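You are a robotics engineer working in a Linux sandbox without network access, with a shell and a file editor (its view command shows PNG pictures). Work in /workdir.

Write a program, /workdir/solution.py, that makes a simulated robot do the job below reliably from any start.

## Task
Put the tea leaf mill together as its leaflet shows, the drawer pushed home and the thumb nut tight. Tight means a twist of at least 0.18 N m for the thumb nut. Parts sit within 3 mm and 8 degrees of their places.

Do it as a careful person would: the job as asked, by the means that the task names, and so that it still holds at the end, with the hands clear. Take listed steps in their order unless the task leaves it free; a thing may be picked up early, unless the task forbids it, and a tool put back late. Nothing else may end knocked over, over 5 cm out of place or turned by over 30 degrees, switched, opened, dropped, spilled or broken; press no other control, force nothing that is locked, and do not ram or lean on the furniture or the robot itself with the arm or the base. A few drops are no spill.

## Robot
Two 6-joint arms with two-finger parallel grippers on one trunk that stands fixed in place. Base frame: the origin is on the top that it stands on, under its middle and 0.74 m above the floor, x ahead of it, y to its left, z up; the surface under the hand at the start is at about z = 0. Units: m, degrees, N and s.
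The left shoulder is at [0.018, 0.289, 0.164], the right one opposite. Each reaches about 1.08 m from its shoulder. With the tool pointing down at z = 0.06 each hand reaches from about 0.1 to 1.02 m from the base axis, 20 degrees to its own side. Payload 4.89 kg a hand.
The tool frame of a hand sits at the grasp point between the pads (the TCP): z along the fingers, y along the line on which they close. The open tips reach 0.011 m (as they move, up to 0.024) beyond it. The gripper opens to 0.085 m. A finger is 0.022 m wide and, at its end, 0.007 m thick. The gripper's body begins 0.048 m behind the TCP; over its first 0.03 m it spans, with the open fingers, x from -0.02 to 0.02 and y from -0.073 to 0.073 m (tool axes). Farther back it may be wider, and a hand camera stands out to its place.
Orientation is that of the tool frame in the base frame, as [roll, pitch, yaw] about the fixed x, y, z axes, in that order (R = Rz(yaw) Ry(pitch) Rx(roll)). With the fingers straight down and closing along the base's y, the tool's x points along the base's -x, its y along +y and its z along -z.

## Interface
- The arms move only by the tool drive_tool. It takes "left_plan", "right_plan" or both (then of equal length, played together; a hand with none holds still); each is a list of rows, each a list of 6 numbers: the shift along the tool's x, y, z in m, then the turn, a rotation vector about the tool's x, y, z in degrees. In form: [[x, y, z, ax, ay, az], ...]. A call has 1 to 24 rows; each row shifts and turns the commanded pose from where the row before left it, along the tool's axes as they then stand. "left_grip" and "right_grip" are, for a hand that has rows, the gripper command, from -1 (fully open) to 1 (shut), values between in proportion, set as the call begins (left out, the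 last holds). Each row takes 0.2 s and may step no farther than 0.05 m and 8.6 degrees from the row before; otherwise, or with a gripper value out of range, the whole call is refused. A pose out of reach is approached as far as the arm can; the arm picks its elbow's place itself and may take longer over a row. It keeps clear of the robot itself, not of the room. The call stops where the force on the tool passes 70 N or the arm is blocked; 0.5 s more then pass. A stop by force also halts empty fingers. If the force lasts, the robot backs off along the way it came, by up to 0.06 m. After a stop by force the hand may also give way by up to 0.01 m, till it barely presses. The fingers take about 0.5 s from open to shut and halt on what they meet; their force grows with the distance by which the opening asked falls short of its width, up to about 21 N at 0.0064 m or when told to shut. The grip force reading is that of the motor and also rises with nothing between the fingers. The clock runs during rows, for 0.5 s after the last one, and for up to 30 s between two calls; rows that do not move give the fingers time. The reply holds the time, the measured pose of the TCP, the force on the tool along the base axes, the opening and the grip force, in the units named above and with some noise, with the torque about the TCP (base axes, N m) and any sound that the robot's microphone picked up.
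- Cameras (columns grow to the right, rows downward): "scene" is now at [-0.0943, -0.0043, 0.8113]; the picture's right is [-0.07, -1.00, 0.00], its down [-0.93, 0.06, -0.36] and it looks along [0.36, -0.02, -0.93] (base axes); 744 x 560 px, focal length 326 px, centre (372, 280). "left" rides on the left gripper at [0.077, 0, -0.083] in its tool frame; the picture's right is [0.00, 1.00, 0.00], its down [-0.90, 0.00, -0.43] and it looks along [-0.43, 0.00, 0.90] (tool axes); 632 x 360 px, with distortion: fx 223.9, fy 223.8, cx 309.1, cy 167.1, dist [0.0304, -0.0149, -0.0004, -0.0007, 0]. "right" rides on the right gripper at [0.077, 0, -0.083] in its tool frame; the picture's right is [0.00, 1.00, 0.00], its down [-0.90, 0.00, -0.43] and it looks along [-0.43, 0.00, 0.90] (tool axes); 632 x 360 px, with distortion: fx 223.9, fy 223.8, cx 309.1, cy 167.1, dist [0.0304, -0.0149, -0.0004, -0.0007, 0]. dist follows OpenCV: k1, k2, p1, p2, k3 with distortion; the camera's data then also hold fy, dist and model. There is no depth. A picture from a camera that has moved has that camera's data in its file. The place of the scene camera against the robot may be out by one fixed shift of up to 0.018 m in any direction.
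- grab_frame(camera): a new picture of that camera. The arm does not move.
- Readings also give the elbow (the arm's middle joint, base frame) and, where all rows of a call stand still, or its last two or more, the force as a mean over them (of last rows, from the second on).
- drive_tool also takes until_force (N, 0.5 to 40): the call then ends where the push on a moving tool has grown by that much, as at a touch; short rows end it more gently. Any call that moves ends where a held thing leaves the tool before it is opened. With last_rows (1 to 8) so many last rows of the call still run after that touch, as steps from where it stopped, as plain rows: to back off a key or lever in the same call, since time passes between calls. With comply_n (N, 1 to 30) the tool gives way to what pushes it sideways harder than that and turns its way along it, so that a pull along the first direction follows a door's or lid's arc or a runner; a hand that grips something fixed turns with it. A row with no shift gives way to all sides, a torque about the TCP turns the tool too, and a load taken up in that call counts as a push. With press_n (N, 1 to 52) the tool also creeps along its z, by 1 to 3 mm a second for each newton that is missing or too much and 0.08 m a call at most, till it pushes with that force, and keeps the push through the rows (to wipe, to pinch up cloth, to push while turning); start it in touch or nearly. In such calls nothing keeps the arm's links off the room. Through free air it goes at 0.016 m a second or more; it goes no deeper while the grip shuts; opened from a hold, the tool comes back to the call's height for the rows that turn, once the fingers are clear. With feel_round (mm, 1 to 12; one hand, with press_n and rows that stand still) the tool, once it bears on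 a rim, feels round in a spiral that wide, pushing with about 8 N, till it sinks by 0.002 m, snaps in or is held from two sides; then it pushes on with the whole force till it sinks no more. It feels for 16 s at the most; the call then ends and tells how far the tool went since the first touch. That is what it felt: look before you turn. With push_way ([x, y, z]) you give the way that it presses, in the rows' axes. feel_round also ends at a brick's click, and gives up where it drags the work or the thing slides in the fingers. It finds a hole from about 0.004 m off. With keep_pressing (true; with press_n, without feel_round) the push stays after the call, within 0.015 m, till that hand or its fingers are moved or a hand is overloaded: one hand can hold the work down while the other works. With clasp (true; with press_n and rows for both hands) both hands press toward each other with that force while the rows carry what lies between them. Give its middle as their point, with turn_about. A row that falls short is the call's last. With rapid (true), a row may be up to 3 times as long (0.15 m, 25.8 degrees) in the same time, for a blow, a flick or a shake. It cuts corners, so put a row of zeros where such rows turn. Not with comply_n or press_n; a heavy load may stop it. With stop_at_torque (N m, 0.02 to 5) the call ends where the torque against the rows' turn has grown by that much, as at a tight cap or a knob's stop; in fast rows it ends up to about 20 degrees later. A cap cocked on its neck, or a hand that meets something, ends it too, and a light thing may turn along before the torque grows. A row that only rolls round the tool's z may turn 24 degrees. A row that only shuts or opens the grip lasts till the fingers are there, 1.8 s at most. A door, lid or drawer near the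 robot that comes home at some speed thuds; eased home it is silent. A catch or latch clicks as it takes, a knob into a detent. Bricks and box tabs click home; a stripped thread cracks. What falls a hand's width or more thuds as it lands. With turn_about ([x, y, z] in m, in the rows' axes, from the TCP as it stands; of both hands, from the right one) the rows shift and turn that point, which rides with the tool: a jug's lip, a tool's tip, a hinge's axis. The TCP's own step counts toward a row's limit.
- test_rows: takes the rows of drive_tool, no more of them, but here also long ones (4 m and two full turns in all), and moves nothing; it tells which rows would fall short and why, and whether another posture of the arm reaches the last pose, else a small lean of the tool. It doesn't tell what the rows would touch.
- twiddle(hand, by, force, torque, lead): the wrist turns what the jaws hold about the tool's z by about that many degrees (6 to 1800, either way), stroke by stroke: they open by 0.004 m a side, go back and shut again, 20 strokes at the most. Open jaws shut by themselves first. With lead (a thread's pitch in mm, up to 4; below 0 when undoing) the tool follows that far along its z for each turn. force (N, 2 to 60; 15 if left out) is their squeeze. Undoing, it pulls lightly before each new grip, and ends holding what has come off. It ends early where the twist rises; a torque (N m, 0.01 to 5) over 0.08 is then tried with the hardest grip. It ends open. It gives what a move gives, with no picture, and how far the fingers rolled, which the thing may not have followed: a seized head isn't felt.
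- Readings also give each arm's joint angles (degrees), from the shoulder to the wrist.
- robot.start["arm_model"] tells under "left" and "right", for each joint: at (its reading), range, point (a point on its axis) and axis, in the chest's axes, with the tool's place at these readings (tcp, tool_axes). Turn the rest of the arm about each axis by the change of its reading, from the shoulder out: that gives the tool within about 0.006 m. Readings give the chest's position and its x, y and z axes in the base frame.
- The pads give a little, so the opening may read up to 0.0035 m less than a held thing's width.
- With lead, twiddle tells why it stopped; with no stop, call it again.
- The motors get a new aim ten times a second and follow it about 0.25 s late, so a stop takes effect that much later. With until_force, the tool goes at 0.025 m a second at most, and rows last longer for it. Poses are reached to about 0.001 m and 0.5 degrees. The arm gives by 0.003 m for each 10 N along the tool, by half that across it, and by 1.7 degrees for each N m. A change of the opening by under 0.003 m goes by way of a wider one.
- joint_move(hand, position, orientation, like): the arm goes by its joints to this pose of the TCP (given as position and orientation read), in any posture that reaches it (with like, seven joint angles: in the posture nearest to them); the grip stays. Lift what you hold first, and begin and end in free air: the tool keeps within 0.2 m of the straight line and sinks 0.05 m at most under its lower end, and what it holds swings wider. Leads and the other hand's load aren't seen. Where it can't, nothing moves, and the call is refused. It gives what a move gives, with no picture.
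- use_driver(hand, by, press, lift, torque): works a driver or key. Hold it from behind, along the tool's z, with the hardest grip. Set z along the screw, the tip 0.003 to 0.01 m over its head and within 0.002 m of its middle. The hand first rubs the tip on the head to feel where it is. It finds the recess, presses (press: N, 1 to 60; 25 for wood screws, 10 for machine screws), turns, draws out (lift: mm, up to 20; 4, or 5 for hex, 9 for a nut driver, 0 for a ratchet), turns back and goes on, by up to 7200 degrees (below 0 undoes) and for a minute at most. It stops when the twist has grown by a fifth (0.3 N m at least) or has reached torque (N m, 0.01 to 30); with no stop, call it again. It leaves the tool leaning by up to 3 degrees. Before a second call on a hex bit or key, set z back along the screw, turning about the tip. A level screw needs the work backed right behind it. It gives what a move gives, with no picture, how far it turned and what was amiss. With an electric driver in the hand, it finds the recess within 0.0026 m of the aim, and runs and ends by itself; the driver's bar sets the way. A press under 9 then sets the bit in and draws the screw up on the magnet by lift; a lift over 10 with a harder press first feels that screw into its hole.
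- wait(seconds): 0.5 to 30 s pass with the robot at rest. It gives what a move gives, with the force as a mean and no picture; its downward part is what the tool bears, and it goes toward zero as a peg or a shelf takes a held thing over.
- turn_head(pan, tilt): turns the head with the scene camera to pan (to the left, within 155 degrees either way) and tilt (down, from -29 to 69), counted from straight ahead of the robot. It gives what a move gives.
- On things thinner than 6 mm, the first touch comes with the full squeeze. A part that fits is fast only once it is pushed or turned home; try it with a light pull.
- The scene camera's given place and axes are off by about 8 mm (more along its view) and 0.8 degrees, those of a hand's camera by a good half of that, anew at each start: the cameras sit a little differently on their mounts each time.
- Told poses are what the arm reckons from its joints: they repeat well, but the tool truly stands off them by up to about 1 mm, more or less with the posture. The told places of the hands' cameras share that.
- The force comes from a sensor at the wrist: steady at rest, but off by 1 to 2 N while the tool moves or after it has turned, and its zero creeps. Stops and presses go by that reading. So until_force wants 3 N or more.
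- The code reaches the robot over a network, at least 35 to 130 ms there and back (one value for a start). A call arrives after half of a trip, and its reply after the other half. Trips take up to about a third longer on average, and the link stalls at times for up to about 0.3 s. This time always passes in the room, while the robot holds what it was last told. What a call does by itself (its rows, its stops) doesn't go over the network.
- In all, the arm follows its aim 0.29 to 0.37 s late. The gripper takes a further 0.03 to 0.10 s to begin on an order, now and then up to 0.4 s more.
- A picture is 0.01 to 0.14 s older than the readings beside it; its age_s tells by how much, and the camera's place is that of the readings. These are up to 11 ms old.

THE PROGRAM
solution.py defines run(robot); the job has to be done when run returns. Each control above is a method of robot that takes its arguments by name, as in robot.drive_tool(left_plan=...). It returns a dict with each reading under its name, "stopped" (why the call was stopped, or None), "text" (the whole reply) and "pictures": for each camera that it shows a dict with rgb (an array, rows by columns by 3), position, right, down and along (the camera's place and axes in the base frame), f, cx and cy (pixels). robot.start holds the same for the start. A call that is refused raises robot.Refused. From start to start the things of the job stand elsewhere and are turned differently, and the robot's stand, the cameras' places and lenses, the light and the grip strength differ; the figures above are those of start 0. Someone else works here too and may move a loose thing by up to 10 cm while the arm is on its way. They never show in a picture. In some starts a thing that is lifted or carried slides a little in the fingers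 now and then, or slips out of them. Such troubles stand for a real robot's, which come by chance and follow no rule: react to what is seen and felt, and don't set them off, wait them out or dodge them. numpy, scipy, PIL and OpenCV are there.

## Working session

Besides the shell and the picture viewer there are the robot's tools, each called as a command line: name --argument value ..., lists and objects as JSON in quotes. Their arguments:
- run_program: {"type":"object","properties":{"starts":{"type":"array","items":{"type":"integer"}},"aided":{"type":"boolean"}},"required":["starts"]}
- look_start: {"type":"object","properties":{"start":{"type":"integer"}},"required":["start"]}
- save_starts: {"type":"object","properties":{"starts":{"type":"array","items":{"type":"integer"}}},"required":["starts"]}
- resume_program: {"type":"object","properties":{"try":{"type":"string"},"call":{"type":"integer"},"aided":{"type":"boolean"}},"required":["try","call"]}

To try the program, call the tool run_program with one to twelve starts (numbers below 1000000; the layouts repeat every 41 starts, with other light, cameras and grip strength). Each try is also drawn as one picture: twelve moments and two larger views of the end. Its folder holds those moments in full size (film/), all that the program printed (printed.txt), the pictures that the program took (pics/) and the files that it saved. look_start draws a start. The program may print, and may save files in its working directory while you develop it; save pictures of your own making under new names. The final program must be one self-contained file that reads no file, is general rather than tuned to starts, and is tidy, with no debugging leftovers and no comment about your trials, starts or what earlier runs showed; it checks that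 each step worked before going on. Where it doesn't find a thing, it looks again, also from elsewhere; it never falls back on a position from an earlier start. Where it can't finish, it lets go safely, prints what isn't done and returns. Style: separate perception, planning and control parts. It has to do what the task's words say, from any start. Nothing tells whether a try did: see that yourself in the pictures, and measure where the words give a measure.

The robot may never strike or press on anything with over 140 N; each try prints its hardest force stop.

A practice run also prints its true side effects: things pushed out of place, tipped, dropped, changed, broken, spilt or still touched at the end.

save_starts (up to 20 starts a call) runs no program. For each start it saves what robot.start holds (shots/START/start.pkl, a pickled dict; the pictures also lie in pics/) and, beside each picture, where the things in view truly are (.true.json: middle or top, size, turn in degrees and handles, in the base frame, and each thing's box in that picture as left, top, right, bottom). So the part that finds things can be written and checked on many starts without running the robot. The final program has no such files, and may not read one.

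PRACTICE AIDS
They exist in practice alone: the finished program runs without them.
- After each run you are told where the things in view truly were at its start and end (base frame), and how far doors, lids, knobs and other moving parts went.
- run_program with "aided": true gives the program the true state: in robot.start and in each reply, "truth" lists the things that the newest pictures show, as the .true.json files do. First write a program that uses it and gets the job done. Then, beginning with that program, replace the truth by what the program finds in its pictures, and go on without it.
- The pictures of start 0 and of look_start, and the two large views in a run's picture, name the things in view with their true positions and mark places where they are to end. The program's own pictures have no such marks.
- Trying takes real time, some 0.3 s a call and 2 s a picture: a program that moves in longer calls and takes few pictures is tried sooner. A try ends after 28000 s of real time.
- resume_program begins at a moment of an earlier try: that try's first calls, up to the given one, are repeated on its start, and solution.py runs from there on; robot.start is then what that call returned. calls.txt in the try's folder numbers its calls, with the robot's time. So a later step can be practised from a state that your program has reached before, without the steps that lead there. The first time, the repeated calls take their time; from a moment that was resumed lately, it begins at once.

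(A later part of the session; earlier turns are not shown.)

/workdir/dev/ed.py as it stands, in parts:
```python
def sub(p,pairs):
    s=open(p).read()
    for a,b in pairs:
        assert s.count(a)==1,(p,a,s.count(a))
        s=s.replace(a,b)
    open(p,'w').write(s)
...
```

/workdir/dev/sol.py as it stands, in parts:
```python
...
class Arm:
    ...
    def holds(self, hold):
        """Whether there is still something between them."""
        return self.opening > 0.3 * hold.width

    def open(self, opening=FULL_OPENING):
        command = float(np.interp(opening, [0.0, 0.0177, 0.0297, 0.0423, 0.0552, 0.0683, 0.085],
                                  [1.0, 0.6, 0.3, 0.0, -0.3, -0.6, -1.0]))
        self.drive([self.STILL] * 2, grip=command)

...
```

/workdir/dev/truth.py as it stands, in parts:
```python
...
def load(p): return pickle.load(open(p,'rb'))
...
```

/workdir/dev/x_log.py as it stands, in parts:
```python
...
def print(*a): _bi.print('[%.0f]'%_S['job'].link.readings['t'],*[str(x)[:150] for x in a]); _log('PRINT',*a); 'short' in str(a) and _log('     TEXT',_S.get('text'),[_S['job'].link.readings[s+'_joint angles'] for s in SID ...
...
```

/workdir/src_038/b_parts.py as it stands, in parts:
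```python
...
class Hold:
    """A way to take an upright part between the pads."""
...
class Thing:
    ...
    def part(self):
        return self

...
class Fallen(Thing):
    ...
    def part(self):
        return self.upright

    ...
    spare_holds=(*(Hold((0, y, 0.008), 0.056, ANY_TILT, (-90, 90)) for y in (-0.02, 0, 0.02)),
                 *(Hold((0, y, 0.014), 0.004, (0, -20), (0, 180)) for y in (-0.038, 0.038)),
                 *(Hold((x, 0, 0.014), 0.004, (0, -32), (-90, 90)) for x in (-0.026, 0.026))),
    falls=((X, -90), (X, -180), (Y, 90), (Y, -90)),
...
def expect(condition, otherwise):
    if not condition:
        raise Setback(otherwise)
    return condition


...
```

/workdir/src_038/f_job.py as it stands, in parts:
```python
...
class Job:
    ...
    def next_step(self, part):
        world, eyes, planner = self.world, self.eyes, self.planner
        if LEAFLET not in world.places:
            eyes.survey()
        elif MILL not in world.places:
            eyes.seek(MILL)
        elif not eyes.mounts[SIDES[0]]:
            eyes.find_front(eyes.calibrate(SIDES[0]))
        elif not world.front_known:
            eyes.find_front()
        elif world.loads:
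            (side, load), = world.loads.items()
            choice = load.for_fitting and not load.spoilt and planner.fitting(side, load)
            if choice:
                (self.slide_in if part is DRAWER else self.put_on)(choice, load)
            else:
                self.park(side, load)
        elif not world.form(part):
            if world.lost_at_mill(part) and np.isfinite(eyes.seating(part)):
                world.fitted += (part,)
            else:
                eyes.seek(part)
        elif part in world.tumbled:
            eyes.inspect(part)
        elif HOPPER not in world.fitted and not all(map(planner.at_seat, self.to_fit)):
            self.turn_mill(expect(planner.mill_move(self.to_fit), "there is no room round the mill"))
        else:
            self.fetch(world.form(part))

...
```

```bash
cd /workdir && cat dev/mock.py; cat dev/lg.py; ls dev
```

```text
"""Kinematic mock: runs Job with perfect perception, to test the planning. mock.py seed[f] starts (f: a part falls over)"""
import sol
from truth import *
import sys,time,traceback
class Refused(Exception): pass
def nm(t): return t.name.split()[-1]+('' if t is t.part else '(%s%d)'%('XYZ'[t.axis],t.angle))
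class Robot:
    Refused=Refused
    def __init__(s,n,seed):
        d=load(f'/workdir/shots/{n}/start.pkl'); s.r=d; s.start=s.r; s.T=true_world(shot_things(n)).places; s.wall=EDGES[n]+0.02; s.t=0; s.calls=0
        s.rng=np.random.default_rng(seed*100+n); s.seed=seed; s.held=None; s.ev=[]; s.F={t:t for t in (*SEARCH_ORDER,LEAFLET)}; s.cpu=0; s.last=time.process_time()
        for t in SEARCH_ORDER:
            if t not in s.T: s.T[t]=Frame.upright(0.4,-0.4); s.ev.append('made-up '+t.name)
    def shove(s,t,form=None):
        for _ in range(200):
            P=s.T[t]; Q=Frame.upright(*(P.p+heading(s.rng.uniform(0,360))*(s.rng.uniform(0,.08) if form else s.rng.uniform(.05,.1)))[:2],0,P.yaw+s.rng.uniform(-15,15)*(12 if form else 1)); pts=Q(np.vstack([(form or s.F[t]).shape.vertices,(form or s.F[t]).shape.samples[0]]))
            if min(thing_distance(s.F[o],p.local(pts)).min() for o,p in s.T.items() if o is not t)>0.01 and pts[:,0].min()>0.06 and pts[:,1].max()<s.wall-.06 and min(np.linalg.norm((pts-(0.018,y,0))[:,:2],axis=1).min() for y in(-.289,.289))>.1:
                s.T[t]=Q; s.F[t]=form or s.F[t]; s.ev.append(('FALL ' if form else 'shove ')+nm(s.F[t])); return
    def frame(s,h): return Frame(s.r[h+'_position'],Rotation.from_euler('xyz',s.r[h+'_orientation'],degrees=True).as_matrix())
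    def drive_tool(s,**k):
        s.cpu=max(s.cpu,time.process_time()-s.last)
        h='left' if 'left_plan' in k else 'right'; F=s.frame(h); s.calls+=1
        for row in k[h+'_plan']:
            assert np.linalg.norm(row[:3])<=.05 and np.linalg.norm(row[3:])<=(24 if not any(row[:5]) else 8.6),row
            F=F*Frame(row[:3],Rotation.from_rotvec(row[3:],degrees=True).as_matrix())
        s.t+=.7+.2*len(k[h+'_plan']); s.r=dict(s.r); s.r[h+'_position']=F.p; s.r[h+'_orientation']=Rotation.from_matrix(F.R).as_euler('xyz',degrees=True); s.r['stopped']='torque' if 'stop_at_torque' in k else None
        if s.held and s.held[0]==h:
            t=s.held[1]
            if t is s.faller and F.p[2]>0.1:
                s.faller=None; s.held=None; s.r[h+'_opening']=0.0; s.r['stopped']='left the tool'; s.shove(t,t.forms[1+s.rng.integers(len(t.falls))])
            else: s.T[t]=F*s.held[2]
        if h+'_grip' in k:
            g=k[h+'_grip']; s.r[h+'_opening']=float(np.interp(-g,[-1,-.6,-.3,0,.3,.6,1],[0.0,0.0177,0.0297,0.0423,0.0552,0.0683,0.085]))
            if g==1 and s.want:
                f,w,taken=s.want; t=f.part; s.want=None; H=F.inverse()*s.T[t]*s.F[t].inner*f.inner.inverse()
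                s.held=(h,t,taken if s.F[t].round else H); s.F[t]=f; s.r[h+'_opening']=w
            elif g<1 and s.held:
                t=s.held[1]; s.held=None
                if s.T[t].lean>2: s.ev.append('LEAN %.0f'%s.T[t].lean)
                s.T[t]=Frame.upright(*s.T[t].p[:2],0,s.T[t].yaw); s.F[t]=s.F[t].settled
        s.last=time.process_time()
        return s.r
    def test_rows(s,**k): return {'text':''}
    def twiddle(s,**k): return {**s.r,'stopped':'torque asked'}
class V:
    def __init__(s,frame): s.frame=frame
    def table_bounds(s): return np.array([[-.09,-.55],[.73,R.wall-.02]])
def _view(self,side): return V(self.hands.arms[side].frame*Frame(CAMERA_IN_TOOL,np.array([[0,1,0],[-.9,0,-.43],[-.43,0,.9]]).T))
def _take_in(world,view,held=()):
    shown={}
    def inview(t,P): q=view.frame.local(P(t.shape.samples[0])); return np.mean((q[:,2]>0)&(abs(q[:,0]/q[:,2])<1.3)&(abs(q[:,1]/q[:,2]-.06)<.8))>.3
    for t in filter(world.loose,SEARCH_ORDER):
        f=R.F[t]
        if inview(f,R.T[t]): world.put(f,R.T[t]); shown[t]=Body(f.shape,R.T[t])
        elif world.form(t) and inview(world.form(t),world.places[world.form(t)]): world.forget(t)
    return shown
sol.Eyes.view=_view; sol.take_in=_take_in; sol.follow_load=lambda v,l,o:None; sol.calibrate=lambda w,v:Frame(); sol.slot_signs=lambda v,m:0; sol.front_of=lambda s:0
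sol.find_leaflet=lambda v:R.T[LEAFLET]; sol.seat_check=lambda v,w,p:0.0 if p in w.fitted else np.inf; sol.attitude=lambda w,p,v:(R.F[p],R.T[p]) if v else None
sol.print=lambda *a:R.ev.append('!'+' '.join(map(str,a)).replace('Setback: ',''))
def wrapm(cls,name,f):
    g=getattr(cls,name)
    def h(self,*a,**k): f(self,*a,**k); return g(self,*a,**k)
    setattr(cls,name,h)
def _take(self,c,l):
    R.want=(l.form,l.hold.width,l.taken)
    if R.seed and l.part is R.when: R.when=None; R.shove(R.what)
    if c.side=='left' or not l.for_fitting or c.way[0][2]<.2 or c.rest[3]*LINKS[OTHER[c.side]].side<-10 and abs(c.rest-self.hands.arms[OTHER[c.side]].state).max()>.01: R.ev.append('%s:%s%s%s%s'%(nm(l.form),c.side[0],'' if l.for_fitting else ' relay t%d'%c.way[0][4],' low' if c.way[0][2]<.2 else '',' rest%d'%c.rest[3] if c.rest[3]*LINKS[OTHER[c.side]].side<-10 else ''))
def _turn(self,c): R.want=(MILL,.007,None); R.ev.append('turn %s %d'%(c.side[0],c.way[-1][3]-c.way[0][3]))
wrapm(Job,'take',_take); wrapm(Job,'turn_mill',_turn)
wrapm(Eyes,'seek',lambda s,t:R.ev.append('seek '+t.name.split()[-1]))
_m=load('/workdir/shots/0/start.pkl'); LINKS={h:Linkage(_m['arm_model'][h],np.array(_m['chest position'])) for h in SIDES}
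Job.SETBACKS=5
def one(n,seed,falls=False):
    global R
    R=Robot(n,seed); R.want=None; R.when=STEPS[R.rng.integers(7)] if R.rng.random()<.5 else DRAWER; R.what=MILL if R.rng.random()<.6 else R.when; t0=time.process_time()
    R.faller=STEPS[(n+seed)%7] if falls else None
    try: sol.run(R)
    except Exception: R.ev.append(traceback.format_exc()[-900:])
    print(n,'t%.0f c%d cpu%.0f/%.0f'%(R.t,R.calls,time.process_time()-t0,R.cpu),' | '.join(k if len(g)==1 else '%s x%d'%(k,len(g)) for k,g in((k,list(g)) for k,g in itertools.groupby(R.ev))),flush=True)
if __name__=='__main__':
    seed=int(sys.argv[1].rstrip('f'))
    for n in (range(sys.argv[2]=='odd',40,2) if sys.argv[2] in('odd','even') else map(int,sys.argv[2:])): one(n,seed,sys.argv[1][-1]=='f')
import sys,re
# lg.py run from_t to_t [width]: compact log
f,a,b=sys.argv[1],float(sys.argv[2]),float(sys.argv[3]); w=int(sys.argv[4]) if len(sys.argv)>4 else 200; t=0
keep=sys.argv[5].split(',') if len(sys.argv)>5 else None
for l in open('runs/%s/log.txt'%f):
    m=re.match(r'  #\d+ t([\d.]+)',l)
    if m: t=float(m.group(1))
    if a<=t<=b:
        l=re.sub(r' M \[[^]]*\]','',l.rstrip()).replace('drive_tool ','').replace('right_','').replace('left_','').replace(', ',' ').replace(' ; missing []','').replace("'","").replace('the commanded pose is now the measured one','')
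        if keep and 'shown:' in l: l='     shown: '+' | '.join(x for x in l[12:].split(' | ') if x.split()[0:1] and x.split()[0] in keep)+(' ;'+l.split(';')[-1] if 'missing' in l else '')
        l=re.sub(r'seen-vs-used \[[^]]*\] ','',l); l=re.sub(r'stopped in row (\d+) \(\w+ hand\): ',r'STOP\1 ',l).replace('the force on the tool changed by as much as was asked','force').replace('until_force','uf')
        if 'picture' in l: print(l.split()[2],end=' '); continue
        print(l.strip()[:w])
build.py
bundle.py
colours.pkl
crops.py
data.py
dims.pkl
ed.py
edges.json
edges.py
feas.py
fingers.py
fit0.py
fit_mill.py
fit_parts.py
fit_parts2.py
fmt.py
geo.py
gold.pkl
kin0.py
lg.py
m_dbg.py
m_dbg2.py
mast.py
mill_fit.pkl
mock.py
mont.py
off.pkl
probe_an.py
rect.py
resume.py
show.py
sol.py
stats0.py
t_att.py
t_cal.py
t_close.py
t_col.py
t_dr.py
t_err.py
t_false.py
t_find.py
t_hold.py
t_hold2.py
t_hold3.py
t_hop.py
t_insp.py
t_kin.py
t_leaf.py
t_nutfit.py
t_nutfit2.py
t_nutv.py
t_seat.py
t_seat2.py
t_seat3.py
t_self.py
t_self2.py
t_self3.py
t_slip.py
t_track.py
truth.py
x2.py
x_aid.py
x_c1.py
x_c2.py
x_common.py
x_drop.py
x_e1.py
x_e2.py
x_e3.py
x_e4.py
x_e5.py
x_e6.py
x_e7.py
x_e8.py
x_log.py
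x_probe.py
```

```bash
cd /workdir && cat dev/t_hold3.py; python3 - <<'E'
import sys; sys.path.insert(0,'dev')
from ed import *
sub('src/b_parts.py',[("""                 *(Hold((0, y, 0.014), 0.004, (0, -20), (0, 180)) for y in (-0.038, 0.038)),
""","""                 Hold((0, 0.036, 0.014), 0.009, (0, -20), (0, 180)),
""")])
sub('src/f_job.py',[("""            (side, load), = world.loads.items()
""","""            (side, load), = world.loads.items()
            expect(self.hands.arms[side].holds(load.hold), f"the {load.part.name} has slipped out of the fingers")
""")])
E
python3 dev/build.py; ls runs | tail -40
```

```text
"""single-step data on slips: for each view, the fit from no slip; gains and true motions"""
from data import *
import sys,time,copy
out=[]
def fit(view,shape,place,slack,others,reach=0.003): return fit_edges([view],[Body(shape,place,slack)],others,reach)[0][0]
def learn(view,shape,place,others):
    b=Body(shape,place); pts,nrm=outline(view,b,[b,*others]); px=view.project(place(pts)); o,s=edges_near(view,px,nrm,2.5)
    ok=s>2.5
    seen=view.frame.local(place(pts)); seen[:,:2]+=o[:,None]*nrm*seen[:,2:]/view.focal
    return view.hand.local(view.frame(seen))[ok],nrm[ok]
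for r in sys.argv[2:]:
    ld=None
    for f in sorted(glob.glob(r+'/v*.pkl')):
        d=load(f)
        if not d['load']: continue
        v,W=logged(f); form=v.load.form; part=form.part; others=bodies_of(W)
        if d['load'][4] is None:
            ld=Load(form,v.load.hold,v.load.taken); first=None
            ld.looked=v.hand.inverse()*fit(v,form.shape,v.hand*ld.in_tool,(3,3,3,2,2,0 if form.round else 1),others,0.004).place
            L,N=learn(v,form.shape,v.hand*ld.looked,others)
        if ld is None or part not in v.inview or form is not part: continue
        th=v.raw[part]; P=v.hand*ld.taken; e=(np.array(th['centre'])-P(part.middle))*1e3
        if first is None: first=v.hand.R.T@e; continue
        e=e-v.hand.R@first
        pads=v.hand*ld.pads; shape=form.shape.at(ld.pads.inverse()*ld.looked)
        still=fit(v,shape,pads,(0,)*6,others)
        moved=max((fit(v,shape,pads*Frame.twist((0,0,-slide,0,np.radians(swing),0)),(0.3,0,4,0,4,0),others) for slide,swing in [(0,0),*itertools.product((0.002,0.005,0.009),(0,4,-4))]),key=lambda b:b.support)
        def res(place):
            Q=place*ld.pads.inverse()*ld.taken; return ((Q(part.middle)-P(part.middle))[2]*1e3,Q.lean,tw(pads.inverse()*place)[[2,4]])
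        # learned outline: vote
        loc=ld.pads.local(L); g=[(z,a) for z in np.arange(-0.012,0.0041,0.0005) for a in np.arange(-12,12.1,1)]
        px=v.project(pads(loc)); R=40.; st,of=edges_across(v,px,N,R); edges=ramp(st,1.5,4); near=np.minimum(cv2.GaussianBlur(edges,(0,0),2.4,sigmaY=1e-3)*2.5*2.4,1)
        sc=[]
        for z,a in g:
            dd=np.sum((v.project((pads*Frame.twist((0,0,z,0,np.radians(a),0)))(loc))-px)*N,axis=1)
            sc.append(near[np.arange(len(px)),np.int32(4*(dd.clip(-R,R)+R)+.5)].mean())
        k=int(np.argmax(sc)); k0=int(np.argmin([abs(z)*1e3+abs(a) for z,a in g]))
        out.append(dict(f=f[5:],t=part.name.split()[-1],dz=e[2],tilt=th['tilt'],lean0=P.lean,still=still.support,moved=moved.support,est=res(moved.place),
                        l_still=sc[k0],l_moved=sc[k],l_est=res(pads*Frame.twist((0,0,g[k][0],0,np.radians(g[k][1]),0))),n=len(L)))
pickle.dump(out,open(sys.argv[1],'wb'))
032_start12
032_start13
032_start15
032_start16
032_start17
032_start18
032_start19
032_start2
032_start20
032_start21
032_start6
032_start8
033_start19
034_start19
035_start19
036_start19
037_start19
037_start22
037_start23
037_start24
037_start25
037_start27
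037_start28
037_start29
037_start34
037_start38
037_start6
037_start8
038_start0
038_start22
038_start25
038_start26
038_start30
038_start31
038_start32
038_start33
038_start35
038_start36
038_start37
038_start39
```

```bash
cd /workdir && export OMP_NUM_THREADS=1 && (time python3 dev/t_hold3.py /tmp/h3.pkl runs/037_* runs/038_* runs/032_* > /tmp/h3.txt 2>&1 &) ; (time ONCE=1 timeout 550 python3 dev/t_att.py runs/038_* runs/037_* runs/032_* ) 2>&1 | cut -c1-230
```

```text
038_start22 v027 true 0 -51.0 -> ('drawer', [0.1, -0.3, -0.0], -50) 7s drawer +855-69=786 drawer(X-180) +587-49=538 drawer(Y-90) +369-336=32 drawer(Y90) +272-406=-134
038_start22 v035 true 0 -51.0 -> ('drawer', [-0.5, 0.1, -0.0], -51) 6s drawer +857-66=791 drawer(X-180) +581-48=532 drawer(Y-90) +359-342=17 drawer(Y90) +283-388=-105
038_start22 v043 true 0 -51.0 -> ('drawer', [-0.3, -0.8, -0.0], -51) 6s drawer +922-87=834 drawer(X-180) +625-64=561 drawer(Y-90) +348-356=-9 drawer(Y90) +294-411=-117
038_start22 v051 true 0 -51.0 -> ('drawer', [-0.5, 0.0, -0.0], -51) 7s drawer +866-58=807 drawer(X-180) +587-46=541 drawer(Y-90) +300-396=-96 drawer(Y90) +284-394=-110
038_start22 v059 true 0 -51.0 -> ('drawer', [-0.1, -0.0, -0.0], -51) 6s drawer +857-67=790 drawer(X-180) +584-48=535 drawer(Y-90) +351-357=-5 drawer(Y90) +273-414=-141
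038_start22 v067 true 0 -51.0 -> ('drawer', [-0.1, 0.1, -0.0], -51) 6s drawer +853-69=784 drawer(X-180) +584-46=537 drawer(Y-90) +339-368=-30 drawer(Y90) +271-409=-137
038_start22 v075 true 0 -50.0 -> ('drawer', [-0.2, -0.2, -0.0], -51) 6s drawer +931-76=854 drawer(X-180) +637-53=583 drawer(Y-90) +375-333=42 drawer(Y90) +278-401=-123
038_start26 v045 true 0 100.0 -> ('hopper', [-0.4, -0.0, -0.0], -5) 3s hopper +571-115=456 hopper(X180) +440-222=218 hopper(X90) +250-246=3
038_start31 v031 true 0 62.0 -> ('drawer', [-0.2, 0.1, 0.0], 62) 8s drawer +859-69=789 drawer(X-180) +531-52=478 drawer(Y90) +173-227=-54 drawer(Y-90) +212-283=-71
038_start35 v065 true 180 3.0 -> ('nut(X180)', [-0.2, 0.1, -0.5], -1) 2s nut(X180) +263-31=232 nut +171-39=132 nut(X90) +109-105=3
038_start35 v076 true 90 -1.0 -> ('nut(X90)', [0.5, 0.4, 0.0], -1) 2s nut(X90) +214-18=195 nut(X180) +165-130=34 nut +104-104=0
038_start35 v087 true 0 44.0 -> ('nut', [-0.2, 0.0, -0.5], 7) 2s nut +208-6=202 nut(X180) +158-132=26 nut(X90) +104-126=-22
038_start37 v062 true 0 -45.0 -> ('crank', [0.3, -0.5, -0.5], -44) 4s crank +497-75=421 crank(X-90) +279-308=-29 crank(Y-162) +245-336=-90 crank(X90) +239-341=-102
038_start39 v064 true 90 131.0 -> ('crank(X90)', [0.2, -1.9, -0.4], 133) 5s crank(X90) +393-149=243 crank(X-90) +127-119=7 crank +246-263=-17 crank(Y-162) +105-206=-100
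038_start39 v075 true 0 -137.0 -> ('crank', [0.8, -1.6, -0.5], -137) 5s crank +481-65=415 crank(X-90) +276-283=-6 crank(X90) +238-331=-93 crank(Y-162) +229-328=-99
038_start39 v093 true 0 -122.0 -> ('nut', [1.3, -2.9, -0.5], 0) 2s nut +152-32=119 nut(X180) +164-100=64 nut(X90) +136-79=56
037_start22 v097 true 180 -30.0 -> ('nut(X180)', [-0.3, -0.6, -0.5], 11) 2s nut(X180) +234-39=194 nut +177-21=156 nut(X90) +127-128=0
037_start22 v105 true 180 -29.0 -> ('nut(X180)', [0.4, -0.4, -0.5], -5) 2s nut(X180) +259-43=215 nut +196-23=172 nut(X90) +92-103=-11
037_start23 v060 true 0 142.0 -> ('crank', [0.1, -0.4, -0.5], 143) 1s crank +69-9=59 crank(X-90) +35-10=24 crank(Y-162) +26-15=11 crank(X90) +18-25=-7
037_start25 v083 true 0 -169.0 -> ('drawer', [0.8, 0.4, -0.0], -169) 10s drawer +1084-211=872 drawer(X-180) +709-165=544 drawer(Y90) +475-643=-167 drawer(Y-90) +358-600=-241
037_start29 v063 true 0 -36.0 -> ('nut', [0.4, -0.2, -0.5], 10) 2s nut +199-8=190 nut(X180) +151-134=16 nut(X90) +123-111=12
037_start38 v021 true 0 101.0 -> ('drawer', [-0.3, 0.2, -0.0], 101) 7s drawer +1167-78=1088 drawer(X-180) +784-60=723 drawer(Y90) +372-547=-175 drawer(X-90) +268-504=-235
037_start8 v032 true 0 106.0 -> ('ring', [0.2, 0.1, -0.0], -1) 2s ring +439-62=376 ring(X90) +162-310=-148
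037_start8 v042 true 0 93.0 -> ('ring', [0.7, -0.1, 0.0], 0) 2s ring +435-66=368 ring(X90) +156-296=-140
032_start13 v067 true 0 -75.0 -> ('nut', [0.1, 0.4, -0.5], 0) 2s nut +209-13=195 nut(X180) +177-126=50 nut(X90) +108-124=-17
032_start13 v080 true 0 -7.0 -> ('nut', [0.2, 0.6, -0.5], -1) 3s nut +203-18=184 nut(X180) +140-159=-18 nut(X90) +110-135=-25
032_start15 v070 true 0 59.0 -> ('lid', [0.2, -0.4, 0.4], 3) 4s lid +390-21=368 lid(X180) +220-260=-40 lid(X144) +171-259=-88 lid(X90) +130-260=-130
032_start17 v051 true 0 31.0 -> ('crank', [-0.3, 0.2, -0.5], 31) 5s crank +471-32=438 crank(X-90) +250-254=-3 crank(Y-162) +246-272=-26 crank(X90) +192-286=-94
032_start8 v018 true 0 12.0 -> ('drawer', [0.3, -0.2, -0.0], 13) 9s drawer +1217-102=1115 drawer(X-180) +807-96=710 drawer(Y-90) +386-539=-152 drawer(X-90) +324-498=-173

real	2m12.514s
user	2m10.733s
sys	0m0.300s
```

```bash
cd /workdir && export OMP_NUM_THREADS=1; sleep 100; cat /tmp/h3.txt; ls -la /tmp/h3.pkl; pgrep -f t_hold3
```

```text
11121ls: cannot access '/tmp/h3.pkl': No such file or directory
```

```bash
cd /workdir && export OMP_NUM_THREADS=1; (time timeout 560 python3 dev/t_seat2.py runs/038_* > /tmp/seat.txt) 2>&1 | tail -3; sort /tmp/seat.txt | awk '{k=$1" "$2; n[k]++; g=$12; if(!(k in lo)||g<lo[k])lo[k]=g; if(!(k in hi)||g>hi[k])hi[k]=g; o=$6; if(!(k in olo)||o<olo[k])olo[k]=o; if(!(k in ohi)||o>ohi[k])ohi[k]=o} END{for(k in n) print k,n[k],"gain",lo[k],hi[k],"out",olo[k],ohi[k]}' | sort; cat /tmp/h3.txt
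```

```text
real	1m53.454s
user	1m52.722s
sys	0m0.451s
cone OK 10 gain 0.68 1.07 out -0.1 1.7
crank OK 10 gain 0.43 0.78 out 2.2 3.8
drawer OK 22 gain 0.15 0.91 out -0.2 0.9
hopper OK 10 gain 0.40 1.00 out -0.7 1.7
lid OK 10 gain 0.99 1.32 out -0.5 0.4
nut OK 10 gain 0.78 1.22 out 1.3 2.9
ring OK 10 gain 0.63 0.88 out -0.7 0.9
```

```bash
cd /workdir && while pgrep -f "dev/t_hold3" >/dev/null; do sleep 5; [ -f /tmp/h3.pkl ] && break; done; cat /tmp/h3.txt; python3 - <<'E'
import pickle,numpy as np
D=pickle.load(open('/tmp/h3.pkl','rb')); print(len(D))
def real(d): return d['dz']<-1.5 or abs(d['tilt']-d['lean0'])>2.5
print('REAL')
for d in D:
    if real(d): print(d['f'],d['t'],'true %.1f %d'%(d['dz'],d['tilt']),'still %.2f gain %.2f'%(d['still'],d['moved']-d['still']),'est %.1f %.1f'%d['est'][:2],np.round(d['est'][2],1))
print('NOT')
for d in D:
    if not real(d) and d['moved']>max(d['still']+.04,.6) and (abs(d['est'][0]-d['dz'])>1.2 or abs(d['est'][1]-d['tilt'])>2): print(d['f'],d['t'],'true %.1f %d'%(d['dz'],d['tilt']),'still %.2f gain %.2f'%(d['still'],d['moved']-d['still']),'est %.1f %.1f'%d['est'][:2],np.round(d['est'][2],1))
E
```

```text
636
REAL
037_start22/v026.pkl drawer true -3.7 4 still 0.38 gain 0.35 est -3.0 2.7 [-2.4 -2.4]
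037_start22/v027.pkl drawer true 13.8 26 still 0.39 gain 0.14 est 4.2 5.5 [3.6 2.9]
037_start22/v028.pkl drawer true 14.4 26 still 0.38 gain 0.13 est 4.1 11.2 [2.  8.5]
037_start22/v029.pkl drawer true 14.1 26 still 0.41 gain 0.09 est -7.1 3.2 [-6.  -5.1]
037_start22/v030.pkl drawer true 14.0 26 still 0.42 gain 0.06 est -7.4 2.8 [-6.2 -5. ]
037_start22/v031.pkl drawer true 14.8 26 still 0.42 gain 0.09 est 4.6 5.2 [3.9 2.9]
037_start22/v032.pkl drawer true 14.3 27 still 0.40 gain 0.08 est -8.2 6.0 [-9.   3.4]
037_start22/v033.pkl drawer true 14.7 26 still 0.36 gain 0.11 est 1.7 14.7 [-1.4 12.5]
037_start22/v109.pkl nut true -2.8 180 still 0.54 gain 0.33 est -2.4 0.7 [-2.4 -0.5]
037_start22/v110.pkl nut true -2.3 179 still 0.60 gain 0.28 est -2.2 0.7 [-2.1 -0.9]
037_start23/v076.pkl nut true -3.3 1 still 0.10 gain 0.90 est -2.9 1.5 [-2.9 -1.2]
037_start23/v077.pkl nut true -3.2 1 still 0.22 gain 0.75 est -3.1 0.6 [-3.1 -1.1]
037_start23/v078.pkl nut true -2.6 1 still 0.25 gain 0.72 est -2.9 0.2 [-2.9 -1.5]
037_start25/v016.pkl drawer true 17.4 27 still 0.22 gain 0.19 est -8.9 6.3 [-7.2 -6.5]
037_start25/v017.pkl drawer true 18.6 29 still 0.24 gain 0.05 est -3.6 5.6 [-2.1 -5.7]
037_start25/v018.pkl drawer true 18.9 30 still 0.26 gain 0.10 est 2.1 8.5 [-0.2  8.3]
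037_start25/v032.pkl ring true 1.4 0 still 0.50 gain 0.25 est 1.2 13.2 [  0.7 -10.6]
037_start25/v041.pkl ring true 0.5 6 still 0.61 gain 0.01 est 1.5 13.2 [1.5 2.9]
037_start28/v031.pkl ring true -4.3 4 still 0.50 gain 0.25 est -3.6 2.4 [-3.7 -2.2]
037_start28/v032.pkl ring true -3.5 1 still 0.50 gain 0.31 est -3.2 0.9 [-3.2 -1.3]
037_start34/v015.pkl drawer true -4.0 7 still 0.52 gain 0.15 est -8.6 6.1 [-7.2 -5.8]
037_start34/v016.pkl drawer true -3.8 1 still 0.51 gain 0.21 est -6.7 4.7 [-6.4 -1.2]
037_start34/v017.pkl drawer true -3.9 1 still 0.46 gain 0.29 est -5.6 4.1 [-5.3 -1.4]
037_start34/v018.pkl drawer true -6.1 7 still 0.34 gain 0.42 est -6.2 3.4 [-4.7 -6.6]
037_start34/v043.pkl ring true 0.8 6 still 0.69 gain 0.10 est 0.4 4.5 [0.4 4.4]
037_start34/v064.pkl crank true -1.5 2 still 0.90 gain 0.07 est -1.5 1.8 [-0.3  1.9]
037_start34/v065.pkl crank true -1.5 0 still 0.80 gain 0.13 est -1.5 0.2 [-0.3  1.8]
037_start38/v028.pkl drawer true -1.9 5 still 0.45 gain 0.43 est -3.3 2.8 [-2.9 -1.6]
037_start38/v029.pkl drawer true -2.1 2 still 0.45 gain 0.45 est -3.1 0.2 [-2.7 -1.8]
037_start38/v030.pkl drawer true -2.5 2 still 0.38 gain 0.44 est -3.4 0.2 [-2.9 -1.8]
037_start38/v031.pkl drawer true -2.0 2 still 0.41 gain 0.46 est -2.8 0.1 [-2.3 -2. ]
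037_start38/v068.pkl nut true -0.5 4 still 0.74 gain 0.23 est 0.5 4.1 [ 0.5 -4. ]
037_start6/v015.pkl drawer true -5.1 7 still 0.37 gain 0.33 est -4.7 1.5 [-4.3 -1.8]
037_start6/v016.pkl drawer true -8.5 12 still 0.35 gain 0.26 est -9.3 3.3 [-8.  -4.8]
037_start6/v017.pkl drawer true -8.6 6 still 0.36 gain 0.25 est -9.3 2.7 [-8.1 -4.6]
038_start31/v020.pkl drawer true -190.6 0 still 0.25 gain 0.05 est -6.3 4.8 [-6.9  2.1]
038_start31/v021.pkl drawer true -14.9 0 still 0.51 gain 0.18 est -7.0 3.6 [-7.8  3.6]
038_start31/v022.pkl drawer true -23.7 0 still 0.45 gain 0.14 est -6.5 4.8 [-6.2 -1.1]
038_start31/v023.pkl drawer true -40.9 0 still 0.50 gain 0.16 est -19.3 3.4 [-19.5   0.6]
038_start31/v024.pkl drawer true -37.0 0 still 0.38 gain 0.25 est -16.3 5.4 [-16.2  -0.7]
038_start32/v040.pkl ring true -0.4 0 still 0.79 gain 0.04 est 1.0 2.4 [1.1 5. ]
038_start32/v041.pkl ring true 0.3 0 still 0.75 gain 0.05 est 0.9 0.8 [1.  3.5]
038_start35/v031.pkl ring true 0.5 4 still 0.75 gain 0.04 est 0.8 1.0 [0.8 0.1]
038_start37/v015.pkl drawer true -2.9 3 still 0.34 gain 0.43 est -4.3 2.7 [-3.3 -1.8]
038_start37/v028.pkl cone true -2.8 3 still 0.61 gain 0.29 est -1.9 2.5 [-1.9 -2.5]
038_start37/v029.pkl cone true -2.4 1 still 0.58 gain 0.29 est -2.2 0.4 [-2.3 -2.7]
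038_start37/v038.pkl ring true -1.5 4 still 0.44 gain 0.11 est -3.2 2.8 [-3.2 -2.9]
038_start37/v039.pkl ring true -2.1 5 still 0.45 gain 0.06 est -7.5 3.6 [-7.5 -3.4]
038_start39/v079.pkl crank true -4.0 5 still 0.46 gain 0.17 est -9.9 4.7 [-6.9 -4.6]
038_start39/v080.pkl crank true -3.6 0 still 0.45 gain 0.20 est -9.6 0.3 [-6.9 -4.4]
038_start39/v081.pkl crank true -3.2 1 still 0.45 gain 0.19 est -9.8 0.7 [-6.9 -4.8]
038_start39/v082.pkl crank true -3.1 1 still 0.42 gain 0.25 est -9.6 1.2 [-6.6 -4.7]
032_start12/v015.pkl drawer true -1.4 4 still 0.54 gain 0.29 est -2.1 3.2 [-1.4 -3.2]
032_start12/v017.pkl drawer true -1.7 1 still 0.48 gain 0.35 est -3.3 1.6 [-3.  -1.6]
032_start12/v038.pkl hopper true -2.9 1 still 0.56 gain 0.27 est -5.1 8.4 [-5.1  7.6]
032_start12/v039.pkl hopper true -3.1 0 still 0.57 gain 0.22 est -6.0 5.0 [-6.   4.3]
032_start13/v043.pkl hopper true -1.8 2 still 0.51 gain 0.25 est -6.5 1.3 [-6.6 -1.3]
032_start13/v044.pkl hopper true -1.7 3 still 0.60 gain 0.15 est -6.1 3.5 [-6.1  2. ]
032_start15/v031.pkl drawer true -2.5 4 still 0.38 gain 0.46 est -2.5 2.5 [-1.9 -2.5]
032_start15/v032.pkl drawer true -1.6 1 still 0.40 gain 0.44 est -2.8 0.3 [-2.2 -2.4]
032_start15/v033.pkl drawer true -2.3 1 still 0.41 gain 0.32 est -2.6 0.3 [-1.9 -2.8]
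032_start15/v034.pkl drawer true -2.3 1 still 0.41 gain 0.39 est -3.6 0.2 [-3.  -2.4]
032_start15/v052.pkl ring true -0.3 6 still 0.77 gain 0.00 est -0.1 0.6 [-0.1 -0.8]
032_start15/v053.pkl ring true -0.7 7 still 0.55 gain 0.14 est -3.4 6.1 [-3.3  6.1]
032_start15/v058.pkl hopper true -2.7 0 still 0.48 gain 0.43 est -2.9 0.1 [-2.9 -0.1]
032_start15/v059.pkl hopper true -2.8 0 still 0.48 gain 0.44 est -2.9 0.1 [-2.9 -0. ]
032_start17/v055.pkl crank true -3.7 4 still 0.86 gain 0.04 est 0.5 0.3 [0.6 0. ]
032_start17/v056.pkl crank true -3.2 4 still 0.86 gain 0.04 est 0.1 0.6 [0.4 0.5]
NOT
037_start19/v022.pkl drawer true -0.1 0 still 0.80 gain 0.06 est -1.3 0.4 [-1.3 -0.1]
037_start19/v033.pkl ring true -0.0 0 still 0.70 gain 0.07 est 0.7 2.2 [0.7 2.1]
037_start22/v038.pkl drawer true 0.2 0 still 0.55 gain 0.11 est -0.4 3.8 [ 0.2 -3.6]
037_start22/v085.pkl crank true -1.0 0 still 0.76 gain 0.06 est 1.1 1.7 [ 0.2 -1.6]
037_start23/v070.pkl crank true -0.5 1 still 0.80 gain 0.06 est -1.7 3.2 [0.7 3.8]
037_start23/v071.pkl crank true -0.7 4 still 0.81 gain 0.05 est -1.6 0.0 [0.7 3.7]
037_start24/v015.pkl drawer true 0.8 2 still 0.62 gain 0.22 est -1.2 0.1 [-1.5  1.9]
037_start24/v034.pkl ring true -0.4 2 still 0.61 gain 0.08 est 1.8 0.9 [1.9 3.4]
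037_start24/v035.pkl ring true 0.3 2 still 0.59 gain 0.08 est -1.1 5.7 [-1.2 -3.4]
037_start24/v036.pkl ring true -0.5 4 still 0.61 gain 0.06 est -0.9 1.8 [-1.  -5.6]
037_start24/v037.pkl ring true 0.2 4 still 0.60 gain 0.08 est 1.6 6.8 [1.6 2.9]
037_start25/v029.pkl ring true 0.7 3 still 0.55 gain 0.16 est 3.2 0.4 [3.2 2.9]
037_start25/v030.pkl ring true 0.6 3 still 0.56 gain 0.15 est 3.2 0.8 [3.3 2.2]
037_start25/v031.pkl ring true 0.3 5 still 0.64 gain 0.17 est 1.8 11.4 [ 1.5 -8.5]
037_start25/v033.pkl ring true 1.1 5 still 0.57 gain 0.21 est 3.6 4.1 [3.7 3.1]
037_start25/v034.pkl ring true 1.1 1 still 0.59 gain 0.18 est 3.9 0.2 [4.  3.2]
037_start25/v039.pkl ring true 0.6 9 still 0.63 gain 0.22 est 3.1 11.5 [3.2 2.3]
037_start25/v040.pkl ring true -0.0 9 still 0.63 gain 0.19 est 3.2 12.1 [3.2 2.9]
037_start25/v092.pkl drawer true 0.7 0 still 0.52 gain 0.10 est -0.3 2.4 [-0.9  2.5]
037_start25/v107.pkl drawer true -0.3 2 still 0.59 gain 0.21 est 1.2 0.6 [ 1.6 -1.4]
037_start27/v031.pkl ring true 0.3 0 still 0.61 gain 0.15 est 2.3 1.9 [2.3 1.9]
037_start27/v032.pkl ring true -0.1 1 still 0.60 gain 0.14 est 2.2 0.8 [2.2 1.9]
037_start27/v033.pkl ring true 0.1 0 still 0.61 gain 0.17 est 1.7 0.2 [1.7 2.4]
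037_start27/v045.pkl lid true 0.1 0 still 0.73 gain 0.07 est -0.8 2.2 [-0.9 -2. ]
037_start27/v046.pkl lid true 0.7 2 still 0.74 gain 0.06 est -0.8 0.1 [-0.8 -2.2]
037_start28/v020.pkl drawer true 1.3 1 still 0.73 gain 0.06 est -1.0 1.2 [-1.3  1.3]
037_start34/v030.pkl drawer true -0.2 3 still 0.61 gain 0.24 est -0.6 0.3 [-1.2  2.6]
037_start6/v036.pkl ring true 0.8 0 still 0.81 gain 0.05 est 0.2 2.0 [0.2 1.9]
037_start6/v037.pkl ring true 0.1 0 still 0.76 gain 0.07 est 0.8 3.1 [0.8 3. ]
037_start8/v014.pkl drawer true 0.6 2 still 0.71 gain 0.14 est -0.7 0.6 [-1.1  1.6]
037_start8/v046.pkl ring true 0.1 1 still 0.69 gain 0.10 est 1.6 1.1 [1.6 1.5]
037_start8/v047.pkl ring true -0.1 2 still 0.69 gain 0.11 est 1.6 0.3 [1.6 1.7]
038_start0/v050.pkl crank true -0.5 1 still 0.63 gain 0.12 est -3.3 5.8 [0.4 5.7]
038_start30/v027.pkl ring true 0.2 5 still 0.81 gain 0.09 est 0.4 7.3 [0.4 2.4]
038_start31/v016.pkl drawer true 0.2 1 still 0.72 gain 0.05 est -1.3 3.5 [-2.2  3.8]
038_start31/v017.pkl drawer true 0.4 4 still 0.70 gain 0.05 est -1.4 0.2 [-2.3  3.8]
038_start31/v018.pkl drawer true 1.0 4 still 0.61 gain 0.12 est -10.9 12.5 [-9.  -8.6]
038_start31/v019.pkl drawer true 0.6 4 still 0.55 gain 0.19 est -5.1 11.6 [-3.5 -7.1]
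038_start32/v038.pkl ring true 0.4 1 still 0.68 gain 0.18 est 2.1 0.9 [2.1 1.6]
038_start32/v039.pkl ring true 0.0 3 still 0.69 gain 0.18 est 1.8 1.2 [1.9 1.6]
038_start33/v031.pkl ring true 0.3 0 still 0.58 gain 0.14 est 1.5 2.1 [1.6 2. ]
038_start33/v032.pkl ring true 0.5 2 still 0.61 gain 0.10 est -7.6 6.6 [-7.7 -4.6]
038_start35/v024.pkl cone true -0.3 1 still 0.76 gain 0.16 est 1.2 0.5 [1.2 0. ]
038_start35/v030.pkl ring true 0.1 1 still 0.72 gain 0.10 est 1.6 0.5 [1.7 1.4]
038_start35/v043.pkl lid true 0.6 2 still 0.79 gain 0.12 est -2.8 3.9 [-2.8  2.1]
038_start35/v052.pkl crank true -0.0 0 still 0.77 gain 0.11 est 2.1 2.5 [ 0.5 -2.6]
038_start36/v026.pkl ring true 0.5 0 still 0.60 gain 0.19 est 1.8 1.6 [1.9 1.9]
038_start36/v027.pkl ring true 0.3 2 still 0.64 gain 0.16 est 1.8 0.3 [1.9 1.8]
038_start36/v028.pkl ring true -0.6 1 still 0.68 gain 0.17 est 1.6 0.6 [1.7 2.1]
038_start36/v052.pkl crank true -0.3 0 still 0.88 gain 0.05 est -2.3 4.2 [0.4 4.3]
038_start36/v053.pkl crank true -0.5 4 still 0.84 gain 0.08 est -2.1 0.1 [0.4 4.1]
038_start36/v058.pkl nut true -0.9 0 still 0.92 gain 0.06 est -1.9 3.4 [-2.   3.3]
038_start37/v066.pkl crank true -0.1 1 still 0.76 gain 0.09 est 2.3 4.5 [-0.8 -4.8]
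038_start37/v067.pkl crank true -0.2 5 still 0.75 gain 0.09 est 2.8 0.3 [-0.4 -4.9]
038_start37/v068.pkl crank true 2.0 4 still 0.56 gain 0.18 est 4.8 1.1 [ 0.8 -6.2]
038_start37/v069.pkl crank true 2.5 4 still 0.50 gain 0.19 est 5.5 1.9 [ 0.9 -6.8]
038_start39/v029.pkl drawer true -0.2 0 still 0.73 gain 0.09 est -0.3 2.7 [-1.   3.1]
032_start12/v018.pkl drawer true -1.3 1 still 0.59 gain 0.19 est -2.8 1.5 [-2.4 -1.7]
032_start12/v029.pkl ring true -0.5 6 still 0.68 gain 0.10 est 0.3 11.1 [0.3 4.9]
032_start12/v030.pkl ring true 0.4 7 still 0.70 gain 0.09 est 0.4 12.3 [0.4 5.2]
032_start12/v050.pkl crank true -0.5 1 still 0.80 gain 0.10 est 2.2 2.9 [ 0.  -3.4]
032_start12/v051.pkl crank true -0.7 3 still 0.79 gain 0.07 est 1.8 0.6 [-0.1 -2.9]
032_start12/v052.pkl crank true -0.2 3 still 0.75 gain 0.16 est 3.7 2.0 [ 0.5 -5. ]
032_start13/v022.pkl drawer true 0.1 0 still 0.49 gain 0.14 est -1.4 2.3 [-2.   2.6]
032_start13/v023.pkl drawer true 0.3 2 still 0.56 gain 0.12 est -1.4 4.1 [-2.   2.5]
032_start13/v024.pkl drawer true -0.4 3 still 0.62 gain 0.15 est 2.0 0.8 [ 2.3 -1.5]
032_start13/v025.pkl drawer true -0.1 2 still 0.64 gain 0.17 est 1.2 0.2 [ 1.6 -1.8]
032_start13/v036.pkl ring true 0.5 8 still 0.75 gain 0.11 est 1.4 10.2 [1.4 1.9]
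032_start13/v037.pkl ring true 0.2 9 still 0.74 gain 0.14 est 1.6 10.6 [1.7 2. ]
032_start13/v038.pkl ring true -0.3 8 still 0.69 gain 0.15 est -0.1 0.5 [-0.3 -7.9]
032_start15/v045.pkl ring true 0.5 5 still 0.74 gain 0.08 est 1.3 9.6 [1.3 4.2]
032_start15/v046.pkl ring true 0.1 6 still 0.66 gain 0.15 est -0.8 0.3 [-0.9 -5.9]
032_start16/v052.pkl crank true -0.7 4 still 0.75 gain 0.14 est 2.8 6.6 [ 1.  -2.9]
032_start18/v029.pkl drawer true 0.0 1 still 0.84 gain 0.05 est -1.2 0.4 [-1.3  0.3]
032_start18/v040.pkl ring true -0.1 3 still 0.73 gain 0.09 est 0.4 0.4 [0.4 2.2]
032_start18/v041.pkl ring true 0.4 3 still 0.69 gain 0.06 est 0.7 0.4 [0.7 2.2]
032_start18/v063.pkl crank true -0.2 0 still 0.74 gain 0.13 est 1.9 2.4 [ 0.2 -2.6]
032_start18/v064.pkl crank true -0.6 3 still 0.79 gain 0.08 est 3.4 0.9 [ 0.6 -4.3]
032_start2/v016.pkl drawer true 0.1 0 still 0.78 gain 0.05 est -0.7 2.5 [-1.3  2.4]
032_start2/v019.pkl drawer true -0.1 2 still 0.54 gain 0.26 est -1.5 0.8 [-2.3  3.1]
032_start2/v031.pkl ring true 0.4 0 still 0.77 gain 0.05 est 0.7 2.4 [0.7 2.3]
032_start2/v050.pkl crank true -0.2 5 still 0.75 gain 0.04 est 1.0 4.2 [ 0.6 -0.6]
032_start2/v052.pkl crank true -0.6 4 still 0.74 gain 0.07 est 3.9 1.6 [-0.1 -6.1]
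032_start20/v030.pkl ring true 0.7 3 still 0.59 gain 0.21 est 2.0 0.6 [2.1 2.1]
032_start20/v031.pkl ring true 0.0 2 still 0.65 gain 0.11 est 2.3 0.7 [2.4 2.3]
032_start20/v048.pkl crank true -0.5 0 still 0.73 gain 0.11 est 1.6 4.2 [-0.9 -4. ]
032_start20/v049.pkl crank true -0.8 4 still 0.66 gain 0.12 est 0.8 1.1 [-1.1 -3. ]
032_start20/v050.pkl crank true -0.7 4 still 0.60 gain 0.12 est 1.0 1.5 [-0.9 -2.8]
032_start21/v030.pkl drawer true -0.3 0 still 0.70 gain 0.06 est 0.7 2.4 [0.1 2.3]
032_start21/v059.pkl crank true -0.5 0 still 0.75 gain 0.15 est -2.0 4.3 [0.6 4.1]
032_start21/v060.pkl crank true -0.6 4 still 0.67 gain 0.13 est -1.5 0.6 [0.7 3.5]
032_start21/v065.pkl nut true -0.8 0 still 0.86 gain 0.06 est 1.0 0.2 [1.  0.1]
032_start8/v036.pkl ring true -0.3 1 still 0.72 gain 0.09 est 1.3 0.6 [1.3 1. ]
```

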